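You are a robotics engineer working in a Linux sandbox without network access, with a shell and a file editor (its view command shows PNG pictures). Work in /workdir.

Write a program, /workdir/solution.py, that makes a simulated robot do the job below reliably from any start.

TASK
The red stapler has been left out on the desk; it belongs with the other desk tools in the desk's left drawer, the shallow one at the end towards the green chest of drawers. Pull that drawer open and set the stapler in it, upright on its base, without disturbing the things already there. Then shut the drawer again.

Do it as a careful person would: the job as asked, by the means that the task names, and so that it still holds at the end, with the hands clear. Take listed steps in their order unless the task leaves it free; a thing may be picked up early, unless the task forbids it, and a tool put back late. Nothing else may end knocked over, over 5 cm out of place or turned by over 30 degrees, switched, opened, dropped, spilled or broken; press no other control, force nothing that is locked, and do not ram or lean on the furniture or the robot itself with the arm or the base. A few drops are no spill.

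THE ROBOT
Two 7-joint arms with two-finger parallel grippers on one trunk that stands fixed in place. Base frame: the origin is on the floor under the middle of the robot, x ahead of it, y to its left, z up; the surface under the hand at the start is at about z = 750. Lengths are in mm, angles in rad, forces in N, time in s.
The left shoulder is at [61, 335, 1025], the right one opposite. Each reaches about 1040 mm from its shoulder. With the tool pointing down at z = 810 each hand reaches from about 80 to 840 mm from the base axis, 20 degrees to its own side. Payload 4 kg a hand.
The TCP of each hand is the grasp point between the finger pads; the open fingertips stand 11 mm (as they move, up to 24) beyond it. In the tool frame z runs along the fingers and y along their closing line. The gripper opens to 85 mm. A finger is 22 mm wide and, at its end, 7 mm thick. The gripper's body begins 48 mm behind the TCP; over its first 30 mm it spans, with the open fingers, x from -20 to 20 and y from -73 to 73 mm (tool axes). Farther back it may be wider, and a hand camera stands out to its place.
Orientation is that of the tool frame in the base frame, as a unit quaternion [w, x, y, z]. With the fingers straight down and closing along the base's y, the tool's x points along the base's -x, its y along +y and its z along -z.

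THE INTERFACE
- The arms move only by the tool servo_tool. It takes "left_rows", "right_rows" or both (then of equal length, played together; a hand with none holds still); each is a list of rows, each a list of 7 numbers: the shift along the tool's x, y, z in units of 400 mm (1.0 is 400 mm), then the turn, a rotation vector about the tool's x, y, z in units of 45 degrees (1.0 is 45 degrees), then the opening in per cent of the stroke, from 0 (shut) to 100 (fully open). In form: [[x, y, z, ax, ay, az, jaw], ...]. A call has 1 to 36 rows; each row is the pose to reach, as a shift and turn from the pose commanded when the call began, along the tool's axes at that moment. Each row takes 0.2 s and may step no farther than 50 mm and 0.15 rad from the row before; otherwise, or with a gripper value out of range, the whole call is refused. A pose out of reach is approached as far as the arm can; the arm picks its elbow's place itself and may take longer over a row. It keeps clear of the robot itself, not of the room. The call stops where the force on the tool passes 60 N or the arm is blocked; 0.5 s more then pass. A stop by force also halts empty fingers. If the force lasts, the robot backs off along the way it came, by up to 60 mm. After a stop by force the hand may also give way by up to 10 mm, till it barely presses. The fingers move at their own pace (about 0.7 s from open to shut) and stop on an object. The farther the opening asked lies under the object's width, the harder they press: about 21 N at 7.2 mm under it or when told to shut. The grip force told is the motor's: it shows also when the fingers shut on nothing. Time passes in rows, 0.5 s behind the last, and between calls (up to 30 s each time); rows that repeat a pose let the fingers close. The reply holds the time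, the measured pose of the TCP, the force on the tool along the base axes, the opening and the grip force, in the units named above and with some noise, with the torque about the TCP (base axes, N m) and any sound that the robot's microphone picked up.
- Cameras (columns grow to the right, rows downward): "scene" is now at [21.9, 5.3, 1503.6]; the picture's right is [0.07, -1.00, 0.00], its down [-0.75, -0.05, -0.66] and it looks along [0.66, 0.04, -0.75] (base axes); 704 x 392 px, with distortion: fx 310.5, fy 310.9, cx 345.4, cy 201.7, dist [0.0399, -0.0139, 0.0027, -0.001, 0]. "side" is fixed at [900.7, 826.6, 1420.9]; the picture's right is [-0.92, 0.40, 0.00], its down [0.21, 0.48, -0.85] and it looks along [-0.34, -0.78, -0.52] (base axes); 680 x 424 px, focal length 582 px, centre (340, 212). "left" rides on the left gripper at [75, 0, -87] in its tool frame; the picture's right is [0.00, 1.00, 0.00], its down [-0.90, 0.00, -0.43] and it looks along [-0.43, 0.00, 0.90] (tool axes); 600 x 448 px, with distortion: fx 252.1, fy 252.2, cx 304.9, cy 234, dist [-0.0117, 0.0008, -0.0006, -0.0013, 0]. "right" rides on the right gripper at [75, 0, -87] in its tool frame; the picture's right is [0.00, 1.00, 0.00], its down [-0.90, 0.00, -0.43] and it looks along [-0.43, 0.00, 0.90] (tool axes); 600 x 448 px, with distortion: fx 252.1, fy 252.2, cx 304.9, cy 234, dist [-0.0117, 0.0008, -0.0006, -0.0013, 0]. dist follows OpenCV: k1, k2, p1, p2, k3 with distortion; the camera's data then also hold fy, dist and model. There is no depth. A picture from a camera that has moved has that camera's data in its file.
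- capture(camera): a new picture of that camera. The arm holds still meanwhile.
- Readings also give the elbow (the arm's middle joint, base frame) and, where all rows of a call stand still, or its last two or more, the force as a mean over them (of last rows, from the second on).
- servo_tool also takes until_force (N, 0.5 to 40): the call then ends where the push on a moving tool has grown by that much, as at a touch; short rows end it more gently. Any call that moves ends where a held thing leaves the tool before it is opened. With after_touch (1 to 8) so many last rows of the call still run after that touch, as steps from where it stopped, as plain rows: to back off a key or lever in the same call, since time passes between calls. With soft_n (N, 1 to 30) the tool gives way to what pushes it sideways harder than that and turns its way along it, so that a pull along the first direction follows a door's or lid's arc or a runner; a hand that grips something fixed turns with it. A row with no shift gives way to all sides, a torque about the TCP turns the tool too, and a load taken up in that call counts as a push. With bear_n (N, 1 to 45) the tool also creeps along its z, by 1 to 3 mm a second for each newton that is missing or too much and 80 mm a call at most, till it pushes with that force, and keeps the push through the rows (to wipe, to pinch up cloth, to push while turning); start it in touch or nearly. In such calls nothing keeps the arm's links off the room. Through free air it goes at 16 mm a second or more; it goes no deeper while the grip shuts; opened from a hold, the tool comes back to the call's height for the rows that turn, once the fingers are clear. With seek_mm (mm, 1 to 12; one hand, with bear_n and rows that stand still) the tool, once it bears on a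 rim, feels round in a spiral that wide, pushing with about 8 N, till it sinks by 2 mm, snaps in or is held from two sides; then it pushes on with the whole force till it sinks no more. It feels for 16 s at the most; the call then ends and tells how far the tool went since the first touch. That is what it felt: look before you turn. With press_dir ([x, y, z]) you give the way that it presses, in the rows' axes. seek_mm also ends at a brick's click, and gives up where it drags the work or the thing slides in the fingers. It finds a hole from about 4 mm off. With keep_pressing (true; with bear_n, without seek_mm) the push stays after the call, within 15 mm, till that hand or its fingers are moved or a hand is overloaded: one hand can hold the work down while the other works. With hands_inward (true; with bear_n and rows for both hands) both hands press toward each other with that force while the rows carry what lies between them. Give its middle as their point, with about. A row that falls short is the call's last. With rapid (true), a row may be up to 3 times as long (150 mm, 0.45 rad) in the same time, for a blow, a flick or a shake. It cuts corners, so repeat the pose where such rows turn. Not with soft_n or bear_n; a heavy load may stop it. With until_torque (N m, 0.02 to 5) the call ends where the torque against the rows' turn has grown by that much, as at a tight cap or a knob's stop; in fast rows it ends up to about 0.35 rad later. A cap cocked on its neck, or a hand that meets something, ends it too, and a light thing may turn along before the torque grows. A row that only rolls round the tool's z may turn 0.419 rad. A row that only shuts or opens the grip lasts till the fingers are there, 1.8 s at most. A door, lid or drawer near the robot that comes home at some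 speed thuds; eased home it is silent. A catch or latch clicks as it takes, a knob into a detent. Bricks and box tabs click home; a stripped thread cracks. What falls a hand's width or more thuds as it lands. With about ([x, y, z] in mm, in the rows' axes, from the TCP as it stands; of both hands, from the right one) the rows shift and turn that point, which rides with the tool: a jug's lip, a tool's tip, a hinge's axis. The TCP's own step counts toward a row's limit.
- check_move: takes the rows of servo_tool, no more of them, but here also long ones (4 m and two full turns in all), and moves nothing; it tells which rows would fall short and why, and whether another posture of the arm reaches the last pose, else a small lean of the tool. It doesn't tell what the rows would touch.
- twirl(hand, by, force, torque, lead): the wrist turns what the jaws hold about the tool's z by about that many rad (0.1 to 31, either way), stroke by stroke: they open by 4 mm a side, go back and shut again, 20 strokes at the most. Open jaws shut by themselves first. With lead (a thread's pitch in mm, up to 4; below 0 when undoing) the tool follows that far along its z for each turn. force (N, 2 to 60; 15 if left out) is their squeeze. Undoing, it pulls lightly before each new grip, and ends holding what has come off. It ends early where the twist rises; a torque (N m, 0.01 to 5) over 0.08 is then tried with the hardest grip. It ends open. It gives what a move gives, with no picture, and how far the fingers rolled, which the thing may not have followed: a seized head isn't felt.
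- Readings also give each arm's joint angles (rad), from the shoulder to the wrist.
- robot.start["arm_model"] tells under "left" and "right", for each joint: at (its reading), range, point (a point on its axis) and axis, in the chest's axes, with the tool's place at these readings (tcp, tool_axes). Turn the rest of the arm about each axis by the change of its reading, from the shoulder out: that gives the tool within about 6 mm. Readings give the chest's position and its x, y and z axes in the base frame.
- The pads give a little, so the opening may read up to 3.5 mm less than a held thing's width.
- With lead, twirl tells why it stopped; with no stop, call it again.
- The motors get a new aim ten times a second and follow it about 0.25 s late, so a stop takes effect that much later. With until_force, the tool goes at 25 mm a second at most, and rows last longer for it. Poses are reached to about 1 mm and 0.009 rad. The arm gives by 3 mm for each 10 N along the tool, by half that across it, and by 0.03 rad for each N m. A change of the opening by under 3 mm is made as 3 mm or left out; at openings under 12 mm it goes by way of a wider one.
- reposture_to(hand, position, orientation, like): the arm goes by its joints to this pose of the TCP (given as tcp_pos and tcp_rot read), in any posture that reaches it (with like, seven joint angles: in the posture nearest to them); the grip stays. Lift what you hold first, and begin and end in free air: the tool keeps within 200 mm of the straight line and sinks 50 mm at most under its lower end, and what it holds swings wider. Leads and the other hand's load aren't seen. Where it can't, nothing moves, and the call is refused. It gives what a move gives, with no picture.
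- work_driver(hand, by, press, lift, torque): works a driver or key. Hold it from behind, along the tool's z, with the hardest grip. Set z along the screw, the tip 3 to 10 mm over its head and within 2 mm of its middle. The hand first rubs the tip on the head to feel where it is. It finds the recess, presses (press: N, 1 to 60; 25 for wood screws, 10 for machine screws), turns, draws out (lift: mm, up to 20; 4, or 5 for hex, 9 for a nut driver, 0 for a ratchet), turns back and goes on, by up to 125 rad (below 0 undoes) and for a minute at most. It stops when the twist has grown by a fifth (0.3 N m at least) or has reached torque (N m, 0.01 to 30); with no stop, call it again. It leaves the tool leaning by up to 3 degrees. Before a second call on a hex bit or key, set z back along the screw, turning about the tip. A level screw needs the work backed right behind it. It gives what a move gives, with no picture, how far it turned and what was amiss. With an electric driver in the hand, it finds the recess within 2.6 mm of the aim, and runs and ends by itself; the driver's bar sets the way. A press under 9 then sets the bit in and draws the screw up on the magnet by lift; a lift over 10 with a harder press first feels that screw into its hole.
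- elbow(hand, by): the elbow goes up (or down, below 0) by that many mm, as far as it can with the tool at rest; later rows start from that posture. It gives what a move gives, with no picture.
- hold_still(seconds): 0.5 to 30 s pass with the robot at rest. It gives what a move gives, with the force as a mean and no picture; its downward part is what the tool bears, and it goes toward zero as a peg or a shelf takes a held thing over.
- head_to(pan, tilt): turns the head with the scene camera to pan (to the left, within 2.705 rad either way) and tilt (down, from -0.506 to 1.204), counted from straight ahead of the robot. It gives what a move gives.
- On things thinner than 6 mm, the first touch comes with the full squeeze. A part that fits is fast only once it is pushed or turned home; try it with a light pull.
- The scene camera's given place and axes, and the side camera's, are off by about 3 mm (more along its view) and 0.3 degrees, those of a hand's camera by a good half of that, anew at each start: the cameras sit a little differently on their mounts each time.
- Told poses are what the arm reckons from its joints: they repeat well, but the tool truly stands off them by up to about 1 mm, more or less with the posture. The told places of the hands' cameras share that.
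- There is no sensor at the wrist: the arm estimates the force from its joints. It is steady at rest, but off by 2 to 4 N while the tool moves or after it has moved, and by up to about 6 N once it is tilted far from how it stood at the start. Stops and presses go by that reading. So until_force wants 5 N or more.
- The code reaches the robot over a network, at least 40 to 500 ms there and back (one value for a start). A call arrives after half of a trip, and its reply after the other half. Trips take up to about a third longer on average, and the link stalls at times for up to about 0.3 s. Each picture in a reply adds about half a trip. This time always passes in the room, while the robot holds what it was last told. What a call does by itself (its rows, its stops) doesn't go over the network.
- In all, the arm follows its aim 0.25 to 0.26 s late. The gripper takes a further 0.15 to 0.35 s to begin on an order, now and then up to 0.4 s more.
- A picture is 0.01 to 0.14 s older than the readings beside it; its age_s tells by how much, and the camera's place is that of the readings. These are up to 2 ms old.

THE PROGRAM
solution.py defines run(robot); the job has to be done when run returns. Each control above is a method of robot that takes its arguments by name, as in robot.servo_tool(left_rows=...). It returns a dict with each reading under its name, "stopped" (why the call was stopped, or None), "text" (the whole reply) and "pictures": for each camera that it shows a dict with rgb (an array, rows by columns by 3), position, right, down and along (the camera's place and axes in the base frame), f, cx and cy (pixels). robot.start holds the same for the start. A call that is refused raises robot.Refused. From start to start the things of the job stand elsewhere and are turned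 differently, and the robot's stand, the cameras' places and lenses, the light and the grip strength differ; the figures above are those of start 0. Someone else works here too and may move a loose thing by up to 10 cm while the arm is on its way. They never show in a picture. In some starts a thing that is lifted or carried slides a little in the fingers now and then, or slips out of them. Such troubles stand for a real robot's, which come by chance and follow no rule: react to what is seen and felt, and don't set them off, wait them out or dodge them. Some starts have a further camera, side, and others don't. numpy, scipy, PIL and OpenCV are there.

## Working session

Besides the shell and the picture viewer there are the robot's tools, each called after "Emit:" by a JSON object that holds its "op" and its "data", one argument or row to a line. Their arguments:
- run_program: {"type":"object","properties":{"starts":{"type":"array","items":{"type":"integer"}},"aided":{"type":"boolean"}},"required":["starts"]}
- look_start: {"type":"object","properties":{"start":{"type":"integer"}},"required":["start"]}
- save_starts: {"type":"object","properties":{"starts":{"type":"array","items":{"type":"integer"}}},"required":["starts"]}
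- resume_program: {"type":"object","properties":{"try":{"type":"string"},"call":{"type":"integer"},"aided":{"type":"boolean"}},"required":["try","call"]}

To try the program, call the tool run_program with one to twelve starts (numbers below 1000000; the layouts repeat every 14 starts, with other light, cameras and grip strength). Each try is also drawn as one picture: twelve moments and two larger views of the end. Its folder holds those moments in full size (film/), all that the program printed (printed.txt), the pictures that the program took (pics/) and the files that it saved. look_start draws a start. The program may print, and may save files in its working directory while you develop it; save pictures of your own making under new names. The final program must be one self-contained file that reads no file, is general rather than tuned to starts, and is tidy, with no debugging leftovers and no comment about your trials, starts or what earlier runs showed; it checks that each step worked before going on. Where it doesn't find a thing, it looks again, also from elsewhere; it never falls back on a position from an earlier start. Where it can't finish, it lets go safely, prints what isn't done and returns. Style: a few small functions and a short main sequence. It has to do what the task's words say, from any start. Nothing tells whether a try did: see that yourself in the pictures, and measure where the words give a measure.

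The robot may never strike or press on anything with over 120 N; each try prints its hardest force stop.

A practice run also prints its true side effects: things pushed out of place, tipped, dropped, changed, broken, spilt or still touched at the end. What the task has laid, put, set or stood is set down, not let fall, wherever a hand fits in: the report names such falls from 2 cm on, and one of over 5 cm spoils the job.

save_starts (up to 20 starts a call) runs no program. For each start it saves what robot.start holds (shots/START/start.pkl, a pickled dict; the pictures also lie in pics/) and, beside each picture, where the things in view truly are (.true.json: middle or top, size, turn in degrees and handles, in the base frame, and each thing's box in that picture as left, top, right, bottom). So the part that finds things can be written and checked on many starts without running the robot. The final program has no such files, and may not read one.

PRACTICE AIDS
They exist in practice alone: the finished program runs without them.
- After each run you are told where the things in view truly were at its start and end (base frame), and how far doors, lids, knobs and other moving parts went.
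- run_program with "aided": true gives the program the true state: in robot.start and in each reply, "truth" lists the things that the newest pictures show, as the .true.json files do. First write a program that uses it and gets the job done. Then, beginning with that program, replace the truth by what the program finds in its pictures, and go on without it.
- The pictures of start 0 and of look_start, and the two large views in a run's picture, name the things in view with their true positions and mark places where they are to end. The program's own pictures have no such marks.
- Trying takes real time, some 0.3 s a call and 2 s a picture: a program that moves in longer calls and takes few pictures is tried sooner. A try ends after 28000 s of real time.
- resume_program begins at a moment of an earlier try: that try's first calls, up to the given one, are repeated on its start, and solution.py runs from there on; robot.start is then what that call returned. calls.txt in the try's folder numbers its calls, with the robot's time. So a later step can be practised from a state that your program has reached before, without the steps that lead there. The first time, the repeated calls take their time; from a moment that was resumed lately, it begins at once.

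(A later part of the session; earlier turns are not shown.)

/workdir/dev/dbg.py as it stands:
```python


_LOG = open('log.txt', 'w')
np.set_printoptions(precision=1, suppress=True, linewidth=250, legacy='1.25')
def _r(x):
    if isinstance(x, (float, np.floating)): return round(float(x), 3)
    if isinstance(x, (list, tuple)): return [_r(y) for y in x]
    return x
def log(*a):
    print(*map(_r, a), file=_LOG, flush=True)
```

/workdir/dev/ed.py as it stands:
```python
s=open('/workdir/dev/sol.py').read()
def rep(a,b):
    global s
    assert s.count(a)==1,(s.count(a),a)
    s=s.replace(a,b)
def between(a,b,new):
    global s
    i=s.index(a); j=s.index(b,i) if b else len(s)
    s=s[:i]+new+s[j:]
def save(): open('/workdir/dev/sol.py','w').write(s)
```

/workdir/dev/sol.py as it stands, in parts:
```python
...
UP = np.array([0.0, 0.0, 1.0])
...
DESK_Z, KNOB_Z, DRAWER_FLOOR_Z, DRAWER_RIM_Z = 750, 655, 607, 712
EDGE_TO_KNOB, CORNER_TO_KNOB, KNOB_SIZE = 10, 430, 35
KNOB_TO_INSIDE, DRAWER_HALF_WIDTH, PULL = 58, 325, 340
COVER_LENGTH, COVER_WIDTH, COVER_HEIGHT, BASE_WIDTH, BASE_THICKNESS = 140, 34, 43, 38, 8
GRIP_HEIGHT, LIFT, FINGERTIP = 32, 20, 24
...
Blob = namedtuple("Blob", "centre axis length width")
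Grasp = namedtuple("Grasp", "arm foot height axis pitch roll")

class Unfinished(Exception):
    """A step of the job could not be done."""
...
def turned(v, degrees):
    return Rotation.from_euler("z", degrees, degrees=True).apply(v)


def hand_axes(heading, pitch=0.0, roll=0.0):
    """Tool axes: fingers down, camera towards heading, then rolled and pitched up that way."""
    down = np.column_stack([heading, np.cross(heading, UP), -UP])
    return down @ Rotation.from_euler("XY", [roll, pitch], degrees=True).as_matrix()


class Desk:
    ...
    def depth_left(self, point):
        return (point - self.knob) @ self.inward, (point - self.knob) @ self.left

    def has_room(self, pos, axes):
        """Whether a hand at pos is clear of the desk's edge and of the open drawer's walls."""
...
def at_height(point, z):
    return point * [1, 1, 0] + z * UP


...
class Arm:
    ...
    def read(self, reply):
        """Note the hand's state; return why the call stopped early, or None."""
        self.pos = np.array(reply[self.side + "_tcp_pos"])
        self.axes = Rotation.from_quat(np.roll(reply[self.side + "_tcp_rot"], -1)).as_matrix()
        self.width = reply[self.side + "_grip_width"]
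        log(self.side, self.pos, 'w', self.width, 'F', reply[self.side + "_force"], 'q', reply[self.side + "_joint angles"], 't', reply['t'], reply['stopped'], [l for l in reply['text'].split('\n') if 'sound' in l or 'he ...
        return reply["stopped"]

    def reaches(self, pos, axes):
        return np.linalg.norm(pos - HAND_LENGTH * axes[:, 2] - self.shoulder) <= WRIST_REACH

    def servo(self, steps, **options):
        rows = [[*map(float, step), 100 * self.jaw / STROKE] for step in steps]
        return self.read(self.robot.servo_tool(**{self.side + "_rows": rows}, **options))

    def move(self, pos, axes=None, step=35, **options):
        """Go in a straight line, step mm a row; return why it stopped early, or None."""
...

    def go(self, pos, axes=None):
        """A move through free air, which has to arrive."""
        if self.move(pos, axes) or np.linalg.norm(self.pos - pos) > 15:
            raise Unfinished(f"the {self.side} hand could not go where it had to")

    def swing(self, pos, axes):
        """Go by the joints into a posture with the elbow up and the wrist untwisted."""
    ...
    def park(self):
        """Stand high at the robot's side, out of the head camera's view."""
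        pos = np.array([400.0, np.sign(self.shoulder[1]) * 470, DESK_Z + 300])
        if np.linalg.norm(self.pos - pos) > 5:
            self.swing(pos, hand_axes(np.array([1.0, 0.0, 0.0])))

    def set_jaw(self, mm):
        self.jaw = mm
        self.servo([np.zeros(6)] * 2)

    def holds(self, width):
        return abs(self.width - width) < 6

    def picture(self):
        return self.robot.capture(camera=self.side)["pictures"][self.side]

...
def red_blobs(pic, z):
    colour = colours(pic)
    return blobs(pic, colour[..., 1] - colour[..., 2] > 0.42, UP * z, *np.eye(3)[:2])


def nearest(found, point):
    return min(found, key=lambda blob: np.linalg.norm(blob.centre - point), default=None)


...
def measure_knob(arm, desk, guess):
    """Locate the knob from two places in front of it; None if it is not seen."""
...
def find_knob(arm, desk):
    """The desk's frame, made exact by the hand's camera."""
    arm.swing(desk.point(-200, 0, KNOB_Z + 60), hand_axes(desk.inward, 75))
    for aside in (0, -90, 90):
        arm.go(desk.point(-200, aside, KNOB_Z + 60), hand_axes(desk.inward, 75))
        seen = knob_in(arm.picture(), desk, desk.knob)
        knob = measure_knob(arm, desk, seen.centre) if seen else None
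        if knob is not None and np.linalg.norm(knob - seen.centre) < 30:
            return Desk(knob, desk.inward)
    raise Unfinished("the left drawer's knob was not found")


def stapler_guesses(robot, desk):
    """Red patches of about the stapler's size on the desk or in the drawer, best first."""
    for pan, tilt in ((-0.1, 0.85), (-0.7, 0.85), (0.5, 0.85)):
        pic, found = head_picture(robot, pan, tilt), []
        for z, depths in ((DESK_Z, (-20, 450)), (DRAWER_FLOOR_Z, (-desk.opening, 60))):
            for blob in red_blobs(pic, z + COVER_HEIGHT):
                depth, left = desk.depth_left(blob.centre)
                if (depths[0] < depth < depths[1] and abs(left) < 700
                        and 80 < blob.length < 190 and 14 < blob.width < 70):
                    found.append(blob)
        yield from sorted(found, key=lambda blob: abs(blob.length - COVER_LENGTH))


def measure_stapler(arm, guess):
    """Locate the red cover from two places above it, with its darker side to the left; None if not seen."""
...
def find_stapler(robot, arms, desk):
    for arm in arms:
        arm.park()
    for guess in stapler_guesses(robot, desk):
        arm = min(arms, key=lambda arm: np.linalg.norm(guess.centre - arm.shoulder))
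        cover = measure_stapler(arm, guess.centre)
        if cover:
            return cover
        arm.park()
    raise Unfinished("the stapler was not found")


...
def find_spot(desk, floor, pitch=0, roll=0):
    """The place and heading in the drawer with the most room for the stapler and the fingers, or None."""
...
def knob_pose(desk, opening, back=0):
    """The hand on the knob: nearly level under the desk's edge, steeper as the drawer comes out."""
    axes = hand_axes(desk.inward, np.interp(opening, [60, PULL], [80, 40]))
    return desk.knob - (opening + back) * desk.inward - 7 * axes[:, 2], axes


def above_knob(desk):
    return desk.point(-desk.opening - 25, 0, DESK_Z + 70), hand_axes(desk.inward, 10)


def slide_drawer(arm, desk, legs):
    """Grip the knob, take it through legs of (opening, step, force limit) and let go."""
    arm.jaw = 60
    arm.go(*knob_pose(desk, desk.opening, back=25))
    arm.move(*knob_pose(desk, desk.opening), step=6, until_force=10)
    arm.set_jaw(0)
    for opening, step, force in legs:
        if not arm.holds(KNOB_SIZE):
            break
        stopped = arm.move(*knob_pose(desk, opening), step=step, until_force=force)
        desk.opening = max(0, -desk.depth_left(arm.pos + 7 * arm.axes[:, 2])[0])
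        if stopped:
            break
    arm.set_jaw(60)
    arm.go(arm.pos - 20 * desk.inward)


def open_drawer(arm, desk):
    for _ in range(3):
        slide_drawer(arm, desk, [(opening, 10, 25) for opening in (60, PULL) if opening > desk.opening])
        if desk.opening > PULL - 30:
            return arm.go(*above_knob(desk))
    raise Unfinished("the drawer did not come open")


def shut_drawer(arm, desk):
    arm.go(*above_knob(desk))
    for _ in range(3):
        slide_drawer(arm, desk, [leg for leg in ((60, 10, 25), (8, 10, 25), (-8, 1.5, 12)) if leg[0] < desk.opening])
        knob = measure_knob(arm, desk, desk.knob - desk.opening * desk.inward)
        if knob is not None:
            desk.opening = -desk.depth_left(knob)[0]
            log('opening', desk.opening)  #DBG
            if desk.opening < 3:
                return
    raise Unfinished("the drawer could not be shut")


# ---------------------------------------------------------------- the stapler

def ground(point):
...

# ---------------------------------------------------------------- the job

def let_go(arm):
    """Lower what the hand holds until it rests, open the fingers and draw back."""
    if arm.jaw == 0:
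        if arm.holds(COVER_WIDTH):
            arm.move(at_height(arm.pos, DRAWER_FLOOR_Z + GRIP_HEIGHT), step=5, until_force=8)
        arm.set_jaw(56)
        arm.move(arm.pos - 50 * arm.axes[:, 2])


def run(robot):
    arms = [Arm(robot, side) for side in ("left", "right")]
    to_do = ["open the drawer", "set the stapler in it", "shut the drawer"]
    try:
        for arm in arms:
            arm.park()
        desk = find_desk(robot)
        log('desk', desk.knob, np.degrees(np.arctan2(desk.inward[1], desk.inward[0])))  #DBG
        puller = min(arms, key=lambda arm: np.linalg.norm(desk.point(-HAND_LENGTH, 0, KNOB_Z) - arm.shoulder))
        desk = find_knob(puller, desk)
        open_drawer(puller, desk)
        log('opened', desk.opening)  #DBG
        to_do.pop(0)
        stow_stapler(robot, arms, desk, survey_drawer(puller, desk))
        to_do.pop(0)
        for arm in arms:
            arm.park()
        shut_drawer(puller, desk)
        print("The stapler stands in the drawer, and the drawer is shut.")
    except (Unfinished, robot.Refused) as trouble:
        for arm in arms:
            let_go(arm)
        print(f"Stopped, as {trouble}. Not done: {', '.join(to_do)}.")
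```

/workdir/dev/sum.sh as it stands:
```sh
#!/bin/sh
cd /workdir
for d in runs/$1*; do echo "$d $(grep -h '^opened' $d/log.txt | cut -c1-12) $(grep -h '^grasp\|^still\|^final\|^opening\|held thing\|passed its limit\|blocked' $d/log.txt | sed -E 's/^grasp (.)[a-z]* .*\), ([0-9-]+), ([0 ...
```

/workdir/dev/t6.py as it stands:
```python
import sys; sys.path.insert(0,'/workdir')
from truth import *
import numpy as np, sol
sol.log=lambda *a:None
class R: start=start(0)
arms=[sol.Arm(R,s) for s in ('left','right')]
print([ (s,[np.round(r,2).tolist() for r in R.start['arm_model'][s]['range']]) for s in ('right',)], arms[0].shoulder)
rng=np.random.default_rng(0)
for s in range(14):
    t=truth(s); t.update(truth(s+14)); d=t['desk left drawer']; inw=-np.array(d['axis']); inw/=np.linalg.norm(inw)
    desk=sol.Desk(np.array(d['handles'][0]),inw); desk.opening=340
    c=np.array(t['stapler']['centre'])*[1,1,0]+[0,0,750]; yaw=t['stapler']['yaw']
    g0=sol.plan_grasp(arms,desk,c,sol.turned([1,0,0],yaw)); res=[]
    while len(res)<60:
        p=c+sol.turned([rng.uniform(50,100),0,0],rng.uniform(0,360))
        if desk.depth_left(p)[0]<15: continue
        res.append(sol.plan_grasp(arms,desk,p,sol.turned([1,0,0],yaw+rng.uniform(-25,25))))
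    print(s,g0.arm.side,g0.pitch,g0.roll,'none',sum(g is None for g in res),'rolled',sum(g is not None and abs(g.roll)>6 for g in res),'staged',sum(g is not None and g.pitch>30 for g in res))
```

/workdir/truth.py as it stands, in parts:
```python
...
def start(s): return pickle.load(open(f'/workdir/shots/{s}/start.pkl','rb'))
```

```bash
cd /workdir/dev && python - <<'EOF'
from ed import *
rep('"arm foot height axis pitch roll"','"arm foot point axis pitch roll"')
rep('''    def go(self, pos, axes=None):''','''    def feel(self, pos, axes, step, force):
        """Go towards pos; whether something is met. A stop counts once a new push gets no farther."""
        for _ in range(6):
            before = self.pos
            if not self.move(pos, axes, step, until_force=force):
                return False
            if np.linalg.norm(self.pos - before) < 3:
                break
        return True

    def go(self, pos, axes=None):''')
rep('''                depth, left = desk.depth_left(blob.centre)
                if (depths[0] < depth < depths[1] and abs(left) < 700
''','''                if (depths[0] < desk.depth_left(blob.centre)[0] < depths[1] and np.hypot(*blob.centre[:2]) < 1150
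''')
between('def slide_drawer','# ---------------------------------------------------------------- the job','''def slide_drawer(arm, desk, legs):
    """Grip the knob, take it through legs of (opening, step, force) and let go; whether it met a stop."""
    arm.jaw, met = 60, False
    arm.go(*knob_pose(desk, desk.opening, back=25))
    arm.move(*knob_pose(desk, desk.opening), step=6, until_force=10)
    arm.set_jaw(0)
    for opening, step, force in legs:
        if arm.holds(KNOB_SIZE) and not met:
            met = arm.feel(*knob_pose(desk, opening), step, force)
            desk.opening = max(0, -desk.depth_left(arm.pos + 7 * arm.axes[:, 2])[0])
    arm.set_jaw(60)
    arm.go(arm.pos - 20 * desk.inward)
    return met


def open_drawer(arm, desk):
    for _ in range(3):
        slide_drawer(arm, desk, [(opening, 10, 25) for opening in (60, PULL) if opening > desk.opening])
        if desk.opening > PULL - 30:
            arm.go(*above_knob(desk))
            return
    raise Unfinished("the drawer did not come open")


def shut_drawer(arm, desk):
    legs = (60, 10, 25), (12, 10, 25), (-15, 1.5, 13)
    arm.go(*above_knob(desk))
    for _ in range(3):
        home = slide_drawer(arm, desk, [leg for leg in legs if leg[0] < desk.opening])
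        knob = measure_knob(arm, desk, desk.knob - desk.opening * desk.inward)
        if knob is not None:
            desk.opening = -desk.depth_left(knob)[0]
            log('opening', desk.opening, home)  #DBG
            if home and desk.opening < 9:
                arm.go(*before_knob(desk))
                return
    raise Unfinished("the drawer could not be shut")


# ---------------------------------------------------------------- the stapler

def in_drawer(point):
    return point[2] < DESK_Z - 20


def ground(point):
    """What lies under a point: the drawer's floor or the desk's top."""
    return at_height(point, DRAWER_FLOOR_Z if in_drawer(point) else DESK_Z)


def on_side(cover):
    return cover.width < 0.8 * COVER_WIDTH


def stands(cover):
    return not on_side(cover) and abs(cover.centre[2] - ground(cover.centre)[2] - COVER_HEIGHT) < 16


def foot_of(cover):
    """The middle of the stapler's base; if it lies on its side, where that will be once it is stood up."""
    if on_side(cover):
        return ground(cover.centre) + (COVER_HEIGHT + BASE_WIDTH / 2) * np.cross(UP, cover.axis)
    return ground(cover.centre) if stands(cover) else cover.centre - COVER_HEIGHT * UP


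def plan_grasp(arms, desk, cover):
    """The most upright grip across the cover that an arm reaches and has room for, or None.

    A leaning hand grips higher, and a steeply leaning one nearer to the close end.
    """
    foot = foot_of(cover)
    leans = sorted(product(range(0, 67, 3), range(-30, 31, 3)), key=lambda lean: lean[0] + 8 * abs(lean[1]))
    for (pitch, roll), arm in product(leans, sorted(arms, key=lambda arm: np.linalg.norm(foot - arm.shoulder))):
        axis = cover.axis * np.sign(cover.axis @ (foot - arm.shoulder))
        axes = hand_axes(axis, pitch, roll)
        point = foot + (GRIP_HEIGHT + pitch / 6 + abs(roll) / 3) * UP - np.interp(pitch, [42, 60], [0, 45]) * axis
        if (arm.reaches(point + LIFT * UP, axes) and arm.reaches(point - 75 * axes[:, 2], axes)
                and desk.has_room(point, axes)):
            return Grasp(arm, foot, point, axis, pitch, roll)
    return None


def stand_up(grasp, cover):
    """Roll the stapler from its side onto its base, with the fingertips on the base's upper edge."""
    arm, axes, out = grasp.arm, hand_axes(grasp.axis, grasp.pitch, grasp.roll), np.cross(UP, cover.axis)
    edge = ground(cover.centre) + (COVER_HEIGHT - 7) * out + BASE_WIDTH * UP - FINGERTIP * axes[:, 2]
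    angles, span = np.radians(np.arange(0, 66, 4))[:, None], BASE_WIDTH - BASE_THICKNESS
    arc = (span * np.sin(angles) + BASE_THICKNESS * angles) * out + (span * (np.cos(angles) - 1) - 3) * UP
    arm.jaw = 0
    arm.go(at_height(edge, DESK_Z + 110), axes)
    arm.go(edge + 25 * UP)
    if arm.feel(edge - 8 * UP, axes, 3, 6) and arm.pos[2] < edge[2] + 12:
        arm.servo(np.c_[arc @ arm.axes / 400, np.zeros_like(arc)])
        arm.move(arm.pos + 25 * out, step=8)
    arm.go(at_height(arm.pos, DESK_Z + 110))
    arm.jaw = 56


def in_line(grasp):
    """Whether the hand's camera shows the cover lying as the grasp expects it."""
    found = red_blobs(grasp.arm.picture(), grasp.foot[2] + COVER_HEIGHT)
    seen = nearest([blob for blob in found if blob.length > 70], grasp.foot)
    if seen is None:
        log('still None')  #DBG
        return False
    far_end = (seen.centre - grasp.foot) @ grasp.axis + seen.length / 2
    aside = (seen.centre - grasp.foot) @ np.cross(UP, grasp.axis)
    log('still', far_end - COVER_LENGTH / 2, aside, seen.axis @ grasp.axis, seen.length, seen.width)  #DBG
    return (abs(far_end - COVER_LENGTH / 2) < 18 + grasp.pitch / 3 and abs(aside) < 9
            and abs(seen.axis @ grasp.axis) > np.cos(np.radians(7)))


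def pick_up(grasp):
    arm, axes = grasp.arm, hand_axes(grasp.axis, grasp.pitch, grasp.roll)
    above = grasp.point - 75 * axes[:, 2]
    arm.jaw = 75
    if in_drawer(grasp.foot):
        arm.go(at_height(above, DESK_Z + 110), axes)
    arm.go(above, axes)
    if in_line(grasp) and not arm.move(grasp.point, step=8, until_force=8) and in_line(grasp):
        arm.set_jaw(0)
        return arm.holds(COVER_WIDTH) and not arm.move(grasp.point + LIFT * UP, step=8) and arm.holds(COVER_WIDTH)
    return False


def plan_carry(grasp, desk, floor):
    """The way for the stapler's foot, ending where it is to stand, and the hand's axes on it.

    If this grip does not suit the drawer, the way leads to a place on the desk that allows a better one.
    """
    suits = grasp.pitch <= 30 and abs(grasp.roll) <= 12
    spot = find_spot(desk, floor, grasp.pitch, grasp.roll / 2) if suits else None
    near = desk.point(90, np.clip(desk.depth_left(grasp.arm.shoulder)[1], -300, 100), DESK_Z)
    place, heading = spot or (near, grasp.axis)
    if in_drawer(place) == in_drawer(grasp.foot):
        path = [place + LIFT * UP]
    elif in_drawer(place):
        path = [desk.point(70, desk.depth_left(place)[1], DESK_Z + LIFT), at_height(place, DESK_Z + LIFT),
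                place + 45 * UP]
    else:
        clear = desk.point(-170, desk.depth_left(grasp.foot)[1], grasp.foot[2] + LIFT)
        path = [clear, at_height(clear, DESK_Z + 45), place + 45 * UP]
    return path + [place], hand_axes(heading, grasp.pitch, grasp.roll / 2)


def deliver(grasp, path, axes):
    """Carry the stapler along the path and feel it down onto the end; whether it came to rest there."""
    arm, points = grasp.arm, np.array(path) + grasp.point - grasp.foot
    if any(arm.move(point, axes, step=20) or not arm.holds(COVER_WIDTH) for point in points[:-1]):
        return False
    arm.feel(points[-1] - UP, axes, 5, 6)
    return arm.holds(COVER_WIDTH) and arm.pos[2] < points[-1][2] + 42


def move_stapler(grasp, desk, floor):
    """Pick the stapler up and set it down; return where, or None. If the way is blocked, put it back."""
    arm, place = grasp.arm, None
    if pick_up(grasp):
        path, axes = plan_carry(grasp, desk, floor)
        if deliver(grasp, path, axes):
            place = path[-1]
        elif arm.holds(COVER_WIDTH):
            way_back = [at_height(point, path[0][2]) for point in (arm.pos, grasp.foot)] + [grasp.foot]
            deliver(grasp, way_back, hand_axes(grasp.axis, grasp.pitch, grasp.roll))
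    arm.picture()  #DBG
    let_go(arm)
    arm.go(at_height(arm.pos, max(arm.pos[2], DESK_Z + 110)))
    return place


def let_go(arm):
    if arm.jaw == 0:
        arm.set_jaw(56)
    arm.move(arm.pos - 55 * arm.axes[:, 2])


def stow_stapler(robot, arms, desk, floor):
    """Look and act in turns, until the stapler has been set down in the drawer and is seen standing there."""
    cover = find_stapler(robot, arms, desk)
    for _ in range(10):
        log('cover', cover, np.degrees(np.arctan2(cover.axis[1], cover.axis[0])), desk.depth_left(cover.centre))  #DBG
        grasp = plan_grasp(arms, desk, cover)
        if grasp is None:
            if stands(cover) and in_drawer(cover.centre):
                return
            cover = find_stapler(robot, arms, desk)
            continue
        log('grasp', grasp.arm.side + ' side' * on_side(cover), grasp[3:])  #DBG
        for arm in arms:
            if arm is not grasp.arm:
                arm.park()
        place = stand_up(grasp, cover) if on_side(cover) else move_stapler(grasp, desk, floor)
        guess = (grasp.foot if place is None else place) + COVER_HEIGHT * UP
        cover = measure_stapler(grasp.arm, guess) or find_stapler(robot, arms, desk)
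        if place is not None and in_drawer(place) and stands(cover) and np.linalg.norm(cover.centre - guess) < 35:
            log('final', cover, desk.depth_left(cover.centre))  #DBG
            return
    raise Unfinished("the stapler could not be set upright into the drawer")


''')
between('def let_go(arm):\n    """Lower','def run(robot)','')
rep('''        for arm in arms:
            let_go(arm)
''','''        for arm in arms:
            if arm.jaw == 0:
                arm.feel(at_height(arm.pos, DRAWER_FLOOR_Z + GRIP_HEIGHT), arm.axes, 5, 7)
                let_go(arm)
''')
rep('''def above_knob(desk):''','''def before_knob(desk, aside=0):
    return desk.point(-200, aside, KNOB_Z + 60), hand_axes(desk.inward, 75)


def above_knob(desk):''')
rep('''    arm.swing(desk.point(-200, 0, KNOB_Z + 60), hand_axes(desk.inward, 75))
''','''    arm.swing(*before_knob(desk))
''')
rep('''        arm.go(desk.point(-200, aside, KNOB_Z + 60), hand_axes(desk.inward, 75))
''','''        arm.go(*before_knob(desk, aside))
''')
save()
EOF
cat > t6.py.tmp <<'EOF'
EOF
rm t6.py.tmp; sed -i 's/sol.plan_grasp(arms,desk,c,sol.turned(\[1,0,0\],yaw))/sol.plan_grasp(arms,desk,sol.Blob(c+[0,0,43],sol.turned([1,0,0],yaw),140,35))/; s/sol.plan_grasp(arms,desk,p,sol.turned(\[1,0,0\],yaw+rng.uniform(-25,25)))/sol.plan_grasp(arms,desk,sol.Blob(p+[0,0,43],sol.turned([1,0,0],yaw+rng.uniform(-25,25)),140,35))/' t6.py && python t6.py | sed -n '4p;6p;10p;13p'
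cat > harness_drop.py <<'EOF'

_deliver, _n = deliver, [0]
_run = run
MODE = [None]
def deliver(grasp, path, axes):
    if in_drawer(path[-1]) and not in_drawer(grasp.foot) and _n[0] == 0:
        _n[0] = 1
        arm, points = grasp.arm, np.array(path) + grasp.point - grasp.foot
        arm.move(points[0], axes, step=20)
        f = MODE[0]
        goal = points[0] + f * (points[1] - points[0])
        shift = arm.axes.T @ (goal - arm.pos)
        k = int(np.linalg.norm(shift) / 20) + 1
        rows = [[*map(float, shift * (i + 1) / k / 400), 0, 0, 0, 0 if i < k - 2 else 48] for i in range(k + 3)]
        arm.read(arm.robot.servo_tool(**{arm.side + '_rows': rows}))
        arm.robot.hold_still(seconds=1.0)
        arm.set_jaw(0)
        log('DROPPED at', f)
        return False
    return _deliver(grasp, path, axes)
def run(robot):
    import zlib
    h = zlib.crc32(robot.start['pictures']['scene']['rgb'].tobytes())
    MODE[0] = 0.2 + 0.65 * (h % 1000) / 1000
    print('drop at', round(MODE[0], 2))
    _run(robot)
EOF
sed -i "s/s\/^grasp (.)\[a-z\]\* \.\*/s\/^grasp (.)[a-z]* (s?).*/; s/G\\\\1(\\\\2,\\\\3)/G\\\\1\\\\2(\\\\3,\\\\4)/" sum.sh; cd ..; cat dev/sol.py dev/dbg.py dev/harness_drop.py > solution.py; dev/sum.sh 009_start14
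```

```text
2 right 27 0 none 0 rolled 0 staged 23
4 right 45 0 none 0 rolled 0 staged 49
8 right 24 -6 none 0 rolled 15 staged 15
11 right 9 0 none 0 rolled 12 staged 10
runs/009_start14 opened 339.3 Gr(6,0) s(-1,-0) s(-2,-0) LOST[461.1 -81.4 689. ] Gr(0,0) s(-3,0) s(-3,0) F(-160,-238) o-0.9  z=639.6 
```

Emit:
{"op": "run_program", "data": {
  "starts": [47,51,45,55,54,43,48,53],
  "aided": true
}}

```text
start 47: the program ran to its end; ended at 191 s after 83 calls; force stops 0; side effects: none; picture: runs/014_start47/film.png
truly, at the start (base frame, mm): desk left drawer middle [964.0, -246.0, 633.0], slid to 0.0 (shut 0.0, open 380.0); stapler middle [693.0, -328.0, 766.0], turned -165.0 degrees; stapler arm middle [692.0, -328.0, 791.0], turned to -0.0 degrees (shut 0.0, open 9.0)
truly, at the end (base frame, mm): desk left drawer middle [964.0, -246.0, 633.0], slid to 0.0 (shut 0.0, open 380.0); stapler middle [787.0, -373.0, 623.0], turned 135.0 degrees; stapler arm middle [786.0, -372.0, 648.0], turned to -0.0 degrees (shut 0.0, open 9.0)
truly, parts that move: desk left drawer slides from 0 (shut) to 380 (open) mm: 0 at the start, 0 to 337.9 on the way, 0 at the end; stapler arm turns from 0 (shut) to 9 (open) degrees: -0 at the start, -0 to -0 on the way, -0 at the end; notebook cover turns from 0 (shut) to 175 (open) degrees: -0 at the start, -0 to -0 on the way, -0 at the end; hole punch lever turns from 0 (shut) to 16 (open) degrees: -0 at the start, -0 to -0 on the way, -0 at the end
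drop at 0.34
The stapler stands in the drawer, and the drawer is shut.

start 51: the program ran to its end; ended at 169 s after 83 calls; force stops 0; side effects: none; picture: runs/014_start51/film.png
truly, at the start (base frame, mm): desk left drawer middle [964.0, -246.0, 633.0], slid to 0.0 (shut 0.0, open 380.0); stapler middle [638.0, -423.0, 766.0], turned -138.0 degrees; stapler arm middle [637.0, -424.0, 791.0], turned to -0.0 degrees (shut 0.0, open 9.0); pen middle [664.0, -708.0, 755.0], turned -65.0 degrees
truly, at the end (base frame, mm): desk left drawer middle [964.0, -246.0, 633.0], slid to 0.0 (shut 0.0, open 380.0); stapler middle [769.0, -385.0, 623.0], turned 135.0 degrees
truly, parts that move: desk left drawer slides from 0 (shut) to 380 (open) mm: 0 at the start, 0 to 337.5 on the way, 0 at the end; stapler arm turns from 0 (shut) to 9 (open) degrees: -0 at the start, -0 to 0.8 on the way, -0 at the end; notebook cover turns from 0 (shut) to 175 (open) degrees: -0 at the start, -0 to -0 on the way, -0 at the end; hole punch lever turns from 0 (shut) to 16 (open) degrees: -0 at the start, -0 to -0 on the way, -0 at the end
drop at 0.82
The stapler stands in the drawer, and the drawer is shut.

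start 45: the program ran to its end; ended at 120 s after 55 calls; force stops 0; side effects: stapler tipped; stapler was dropped, not set down; stapler was let fall 11 cm into its place; picture: runs/014_start45/film.png
truly, at the start (base frame, mm): desk left drawer middle [964.0, -246.0, 633.0], slid to 0.0 (shut 0.0, open 380.0); stapler middle [693.0, -416.0, 766.0], turned 128.0 degrees; stapler arm middle [692.0, -415.0, 791.0], turned to -0.0 degrees (shut 0.0, open 9.0)
truly, at the end (base frame, mm): desk left drawer middle [725.0, -7.0, 633.0], slid to 337.9 (shut 0.0, open 380.0); stapler middle [497.0, -108.0, 647.0], turned -61.0 degrees; desk left drawer top [768.0, -50.0, 607.0], turned -135.0 degrees
truly, parts that move: desk left drawer slides from 0 (shut) to 380 (open) mm: 0 at the start, 0 to 338 on the way, 337.9 at the end; stapler arm turns from 0 (shut) to 9 (open) degrees: -0 at the start, -0 to -0 on the way, -0 at the end; notebook cover turns from 0 (shut) to 175 (open) degrees: -0 at the start, -0 to -0 on the way, -0 at the end; hole punch lever turns from 0 (shut) to 16 (open) degrees: -0 at the start, -0 to -0 on the way, -0 at the end
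drop at 0.4
Stopped, as the stapler was not found. Not done: set the stapler in it, shut the drawer.

start 55: the program ran to its end; ended at 145 s after 70 calls; force stops 0; side effects: stapler tipped; stapler was dropped, not set down; stapler was let fall 7 cm into its place; picture: runs/014_start55/film.png
truly, at the start (base frame, mm): desk left drawer middle [964.0, -175.0, 633.0], slid to 0.0 (shut 0.0, open 380.0); stapler middle [723.0, -259.0, 766.0], turned -64.0 degrees; stapler arm middle [724.0, -261.0, 791.0], turned to -0.0 degrees (shut 0.0, open 9.0)
truly, at the end (base frame, mm): desk left drawer middle [724.0, 65.0, 633.0], slid to 338.9 (shut 0.0, open 380.0); stapler middle [605.0, -143.0, 679.0], turned -45.0 degrees; desk left drawer top [768.0, 21.0, 607.0], turned -135.0 degrees; pen middle [674.0, -627.0, 755.0], turned -65.0 degrees; coaster middle [559.0, -742.0, 753.0], turned -135.0 degrees; pencil middle [646.0, -684.0, 754.0], turned -53.0 degrees
truly, parts that move: desk left drawer slides from 0 (shut) to 380 (open) mm: 0 at the start, 0 to 338.9 on the way, 338.9 at the end; stapler arm turns from 0 (shut) to 9 (open) degrees: -0 at the start, -0 to -0 on the way, -0 at the end; notebook cover turns from 0 (shut) to 175 (open) degrees: -0 at the start, -0 to -0 on the way, -0 at the end; hole punch lever turns from 0 (shut) to 16 (open) degrees: -0 at the start, -0 to -0 on the way, -0 at the end
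drop at 0.77
Stopped, as the stapler was not found. Not done: set the stapler in it, shut the drawer.

start 54: the program ran to its end; ended at 248 s after 118 calls; force stops 0; side effects: none; picture: runs/014_start54/film.png
truly, at the start (base frame, mm): desk left drawer middle [955.0, 157.0, 633.0], slid to 0.0 (shut 0.0, open 380.0); stapler middle [830.0, -215.0, 766.0], turned -11.0 degrees
truly, at the end (base frame, mm): desk left drawer middle [955.0, 157.0, 633.0], slid to -0.0 (shut 0.0, open 380.0); stapler middle [919.0, -83.0, 623.0], turned -180.0 degrees; stapler arm middle [918.0, -83.0, 648.0], turned to -0.0 degrees (shut 0.0, open 9.0)
truly, parts that move: desk left drawer slides from 0 (shut) to 380 (open) mm: 0 at the start, 0 to 330.4 on the way, -0 at the end; stapler arm turns from 0 (shut) to 9 (open) degrees: -0 at the start, -0 to 1.6 on the way, -0 at the end; notebook cover turns from 0 (shut) to 175 (open) degrees: -0 at the start, -0 to -0 on the way, -0 at the end; hole punch lever turns from 0 (shut) to 16 (open) degrees: -0 at the start, -0 to -0 on the way, -0 at the end; desk right drawer slides from 0 (shut) to 380 (open) mm: 0 at the start, 0 to 0 on the way, 0 at the end
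drop at 0.6
The stapler stands in the drawer, and the drawer is shut.

start 43: the program ran to its end; ended at 191 s after 89 calls; force stops 0; side effects: none; picture: runs/014_start43/film.png
truly, at the start (base frame, mm): desk left drawer middle [964.0, -246.0, 633.0], slid to 0.0 (shut 0.0, open 380.0); stapler middle [784.0, -199.0, 766.0], turned -148.0 degrees; stapler arm middle [783.0, -199.0, 791.0], turned to -0.0 degrees (shut 0.0, open 9.0)
truly, at the end (base frame, mm): desk left drawer middle [964.0, -246.0, 633.0], slid to 0.0 (shut 0.0, open 380.0); stapler middle [773.0, -384.0, 623.0], turned 135.0 degrees; stapler arm middle [772.0, -383.0, 648.0], turned to -0.0 degrees (shut 0.0, open 9.0)
truly, parts that move: desk left drawer slides from 0 (shut) to 380 (open) mm: 0 at the start, 0 to 338.4 on the way, 0 at the end; stapler arm turns from 0 (shut) to 9 (open) degrees: -0 at the start, -0 to 0.9 on the way, -0 at the end; notebook cover turns from 0 (shut) to 175 (open) degrees: -0 at the start, -0 to -0 on the way, -0 at the end; hole punch lever turns from 0 (shut) to 16 (open) degrees: -0 at the start, -0 to -0 on the way, -0 at the end
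drop at 0.41
The stapler stands in the drawer, and the drawer is shut.

start 48: the program ran to its end; ended at 145 s after 66 calls; force stops 0; side effects: stapler tipped; stapler was dropped, not set down; picture: runs/014_start48/film.png
truly, at the start (base frame, mm): desk left drawer middle [928.0, -210.0, 633.0], slid to 0.0 (shut 0.0, open 380.0); stapler middle [724.0, -423.0, 766.0], turned 38.0 degrees; stapler arm middle [725.0, -422.0, 791.0], turned to -0.0 degrees (shut 0.0, open 9.0); pen middle [643.0, -658.0, 755.0], turned -65.0 degrees; index card middle [806.0, -580.0, 750.0], its own corners [[820.0, -507.0, 750.0], [735.0, -602.0, 750.0], [792.0, -652.0, 750.0], [877.0, -558.0, 750.0]], 100% lying open; pencil middle [615.0, -714.0, 754.0], turned -53.0 degrees
truly, at the end (base frame, mm): desk left drawer middle [690.0, 28.0, 633.0], slid to 336.9 (shut 0.0, open 380.0); stapler middle [520.0, -135.0, 647.0], turned 136.0 degrees; desk left drawer top [734.0, -16.0, 607.0], turned -135.0 degrees; pen middle [643.0, -658.0, 755.0], turned -65.0 degrees; pencil middle [615.0, -714.0, 754.0], turned -53.0 degrees; coaster middle [523.0, -778.0, 753.0], turned -135.0 degrees
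truly, parts that move: desk left drawer slides from 0 (shut) to 380 (open) mm: 0 at the start, 0 to 336.9 on the way, 336.9 at the end; stapler arm turns from 0 (shut) to 9 (open) degrees: -0 at the start, -0 to 0.5 on the way, -0 at the end; notebook cover turns from 0 (shut) to 175 (open) degrees: -0 at the start, -0 to -0 on the way, -0 at the end; hole punch lever turns from 0 (shut) to 16 (open) degrees: -0 at the start, -0 to -0 on the way, -0 at the end
drop at 0.56
Stopped, as the stapler was not found. Not done: set the stapler in it, shut the drawer.

start 53: the program ran to its end; ended at 208 s after 118 calls; force stops 0; side effects: stapler tipped; stapler was dropped, not set down; stapler was let fall 13 cm into its place; picture: runs/014_start53/film.png
truly, at the start (base frame, mm): desk left drawer middle [964.0, -246.0, 633.0], slid to 0.0 (shut 0.0, open 380.0); stapler middle [767.0, -240.0, 766.0], turned 109.0 degrees; stapler arm middle [766.0, -239.0, 791.0], turned to -0.0 degrees (shut 0.0, open 9.0)
truly, at the end (base frame, mm): desk left drawer middle [725.0, -7.0, 633.0], slid to 336.9 (shut 0.0, open 380.0); stapler middle [483.0, -132.0, 626.0], turned -27.0 degrees; desk left drawer top [769.0, -51.0, 607.0], turned -135.0 degrees; stapler arm middle [496.0, -110.0, 625.0], turned to -0.0 degrees (shut 0.0, open 9.0); hole punch lever middle [676.0, -243.0, 665.0], turned to -0.0 degrees (shut 0.0, open 16.0); highlighter cap middle [608.0, -51.0, 615.0], turned -50.0 degrees; marker pen cap middle [580.0, -8.0, 615.0], turned -37.0 degrees; hole punch middle [684.0, -250.0, 626.0], turned -135.0 degrees; highlighter middle [645.0, -20.0, 615.0], turned -50.0 degrees; marker pen middle [609.0, 30.0, 615.0], turned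 -37.0 degrees; crayon middle [740.0, -80.0, 611.0], turned -35.0 degrees; crayon middle [761.0, -31.0, 611.0], turned -50.0 degrees; crayon middle [768.0, 33.0, 611.0], turned -65.0 degrees; eraser middle [705.0, 111.0, 613.0], turned -115.0 degrees
truly, parts that move: desk left drawer slides from 0 (shut) to 380 (open) mm: 0 at the start, 0 to 336.9 on the way, 336.9 at the end; stapler arm turns from 0 (shut) to 9 (open) degrees: -0 at the start, -0 to 0.1 on the way, -0 at the end; notebook cover turns from 0 (shut) to 175 (open) degrees: -0 at the start, -0 to -0 on the way, -0 at the end; hole punch lever turns from 0 (shut) to 16 (open) degrees: -0 at the start, -0 to -0 on the way, -0 at the end
drop at 0.5
Stopped, as the stapler could not be set upright into the drawer. Not done: set the stapler in it, shut the drawer.
```

```bash
cd /workdir && dev/sum.sh 014
```

```text
runs/014_start43 opened 338.8 Gr(9,0) s(-0,0) s(0,-0) Gr(0,0) s(-2,-1) s(-3,-2) F(-156,-231) o-0.2  z=638.5 drop at 0.41
runs/014_start45 opened 337.9 Gr(0,0) s(-0,-1) s(-0,-3)  z= drop at 0.4
Stopped, as the stapler was not found. Not done: set the stapler in it, shut the drawer.
runs/014_start47 opened 340.4 Gr(0,0) s(-3,-0) s(-3,-0) LOST[ 614.2 -198.8  803.1] Gr(0,0) s(-1,-0) s(-2,-0) F(-159,-211) o-1.1  z=638.4 drop at 0.34
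runs/014_start48 opened 340.1 Gr(0,0) s(0,-0) still None Gr(0,0) s(1,-0) s(1,-0)  z= drop at 0.56
Stopped, as the stapler was not found. Not done: set the stapler in it, shut the drawer.
runs/014_start51 opened 338.7 Gr(0,0) s(-1,-0) s(-2,-1) Gr(24,0) s(6,-1) s(6,-2) F(-158,-237) o-0.9  z=653. drop at 0.82
runs/014_start53 opened 338.4 Gr(21,0) s(4,2) s(4,1)  z= drop at 0.5
Stopped, as the stapler could not be set upright into the drawer. Not done: set the stapler in it, shut the drawer.
runs/014_start54 opened 340.1 Gr(15,0) s(-1,-0) s(-2,-0) Gls(24,0) Gls(24,0) Gl(24,0) s(1,-0) s(1,-0) F(-160,-237) o3.44  z=642.7 drop at 0.6
runs/014_start55 opened 340.4 Gr(0,0) s(1,-1) s(1,-1)  z= drop at 0.77
Stopped, as the stapler was not found. Not done: set the stapler in it, shut the drawer.
```

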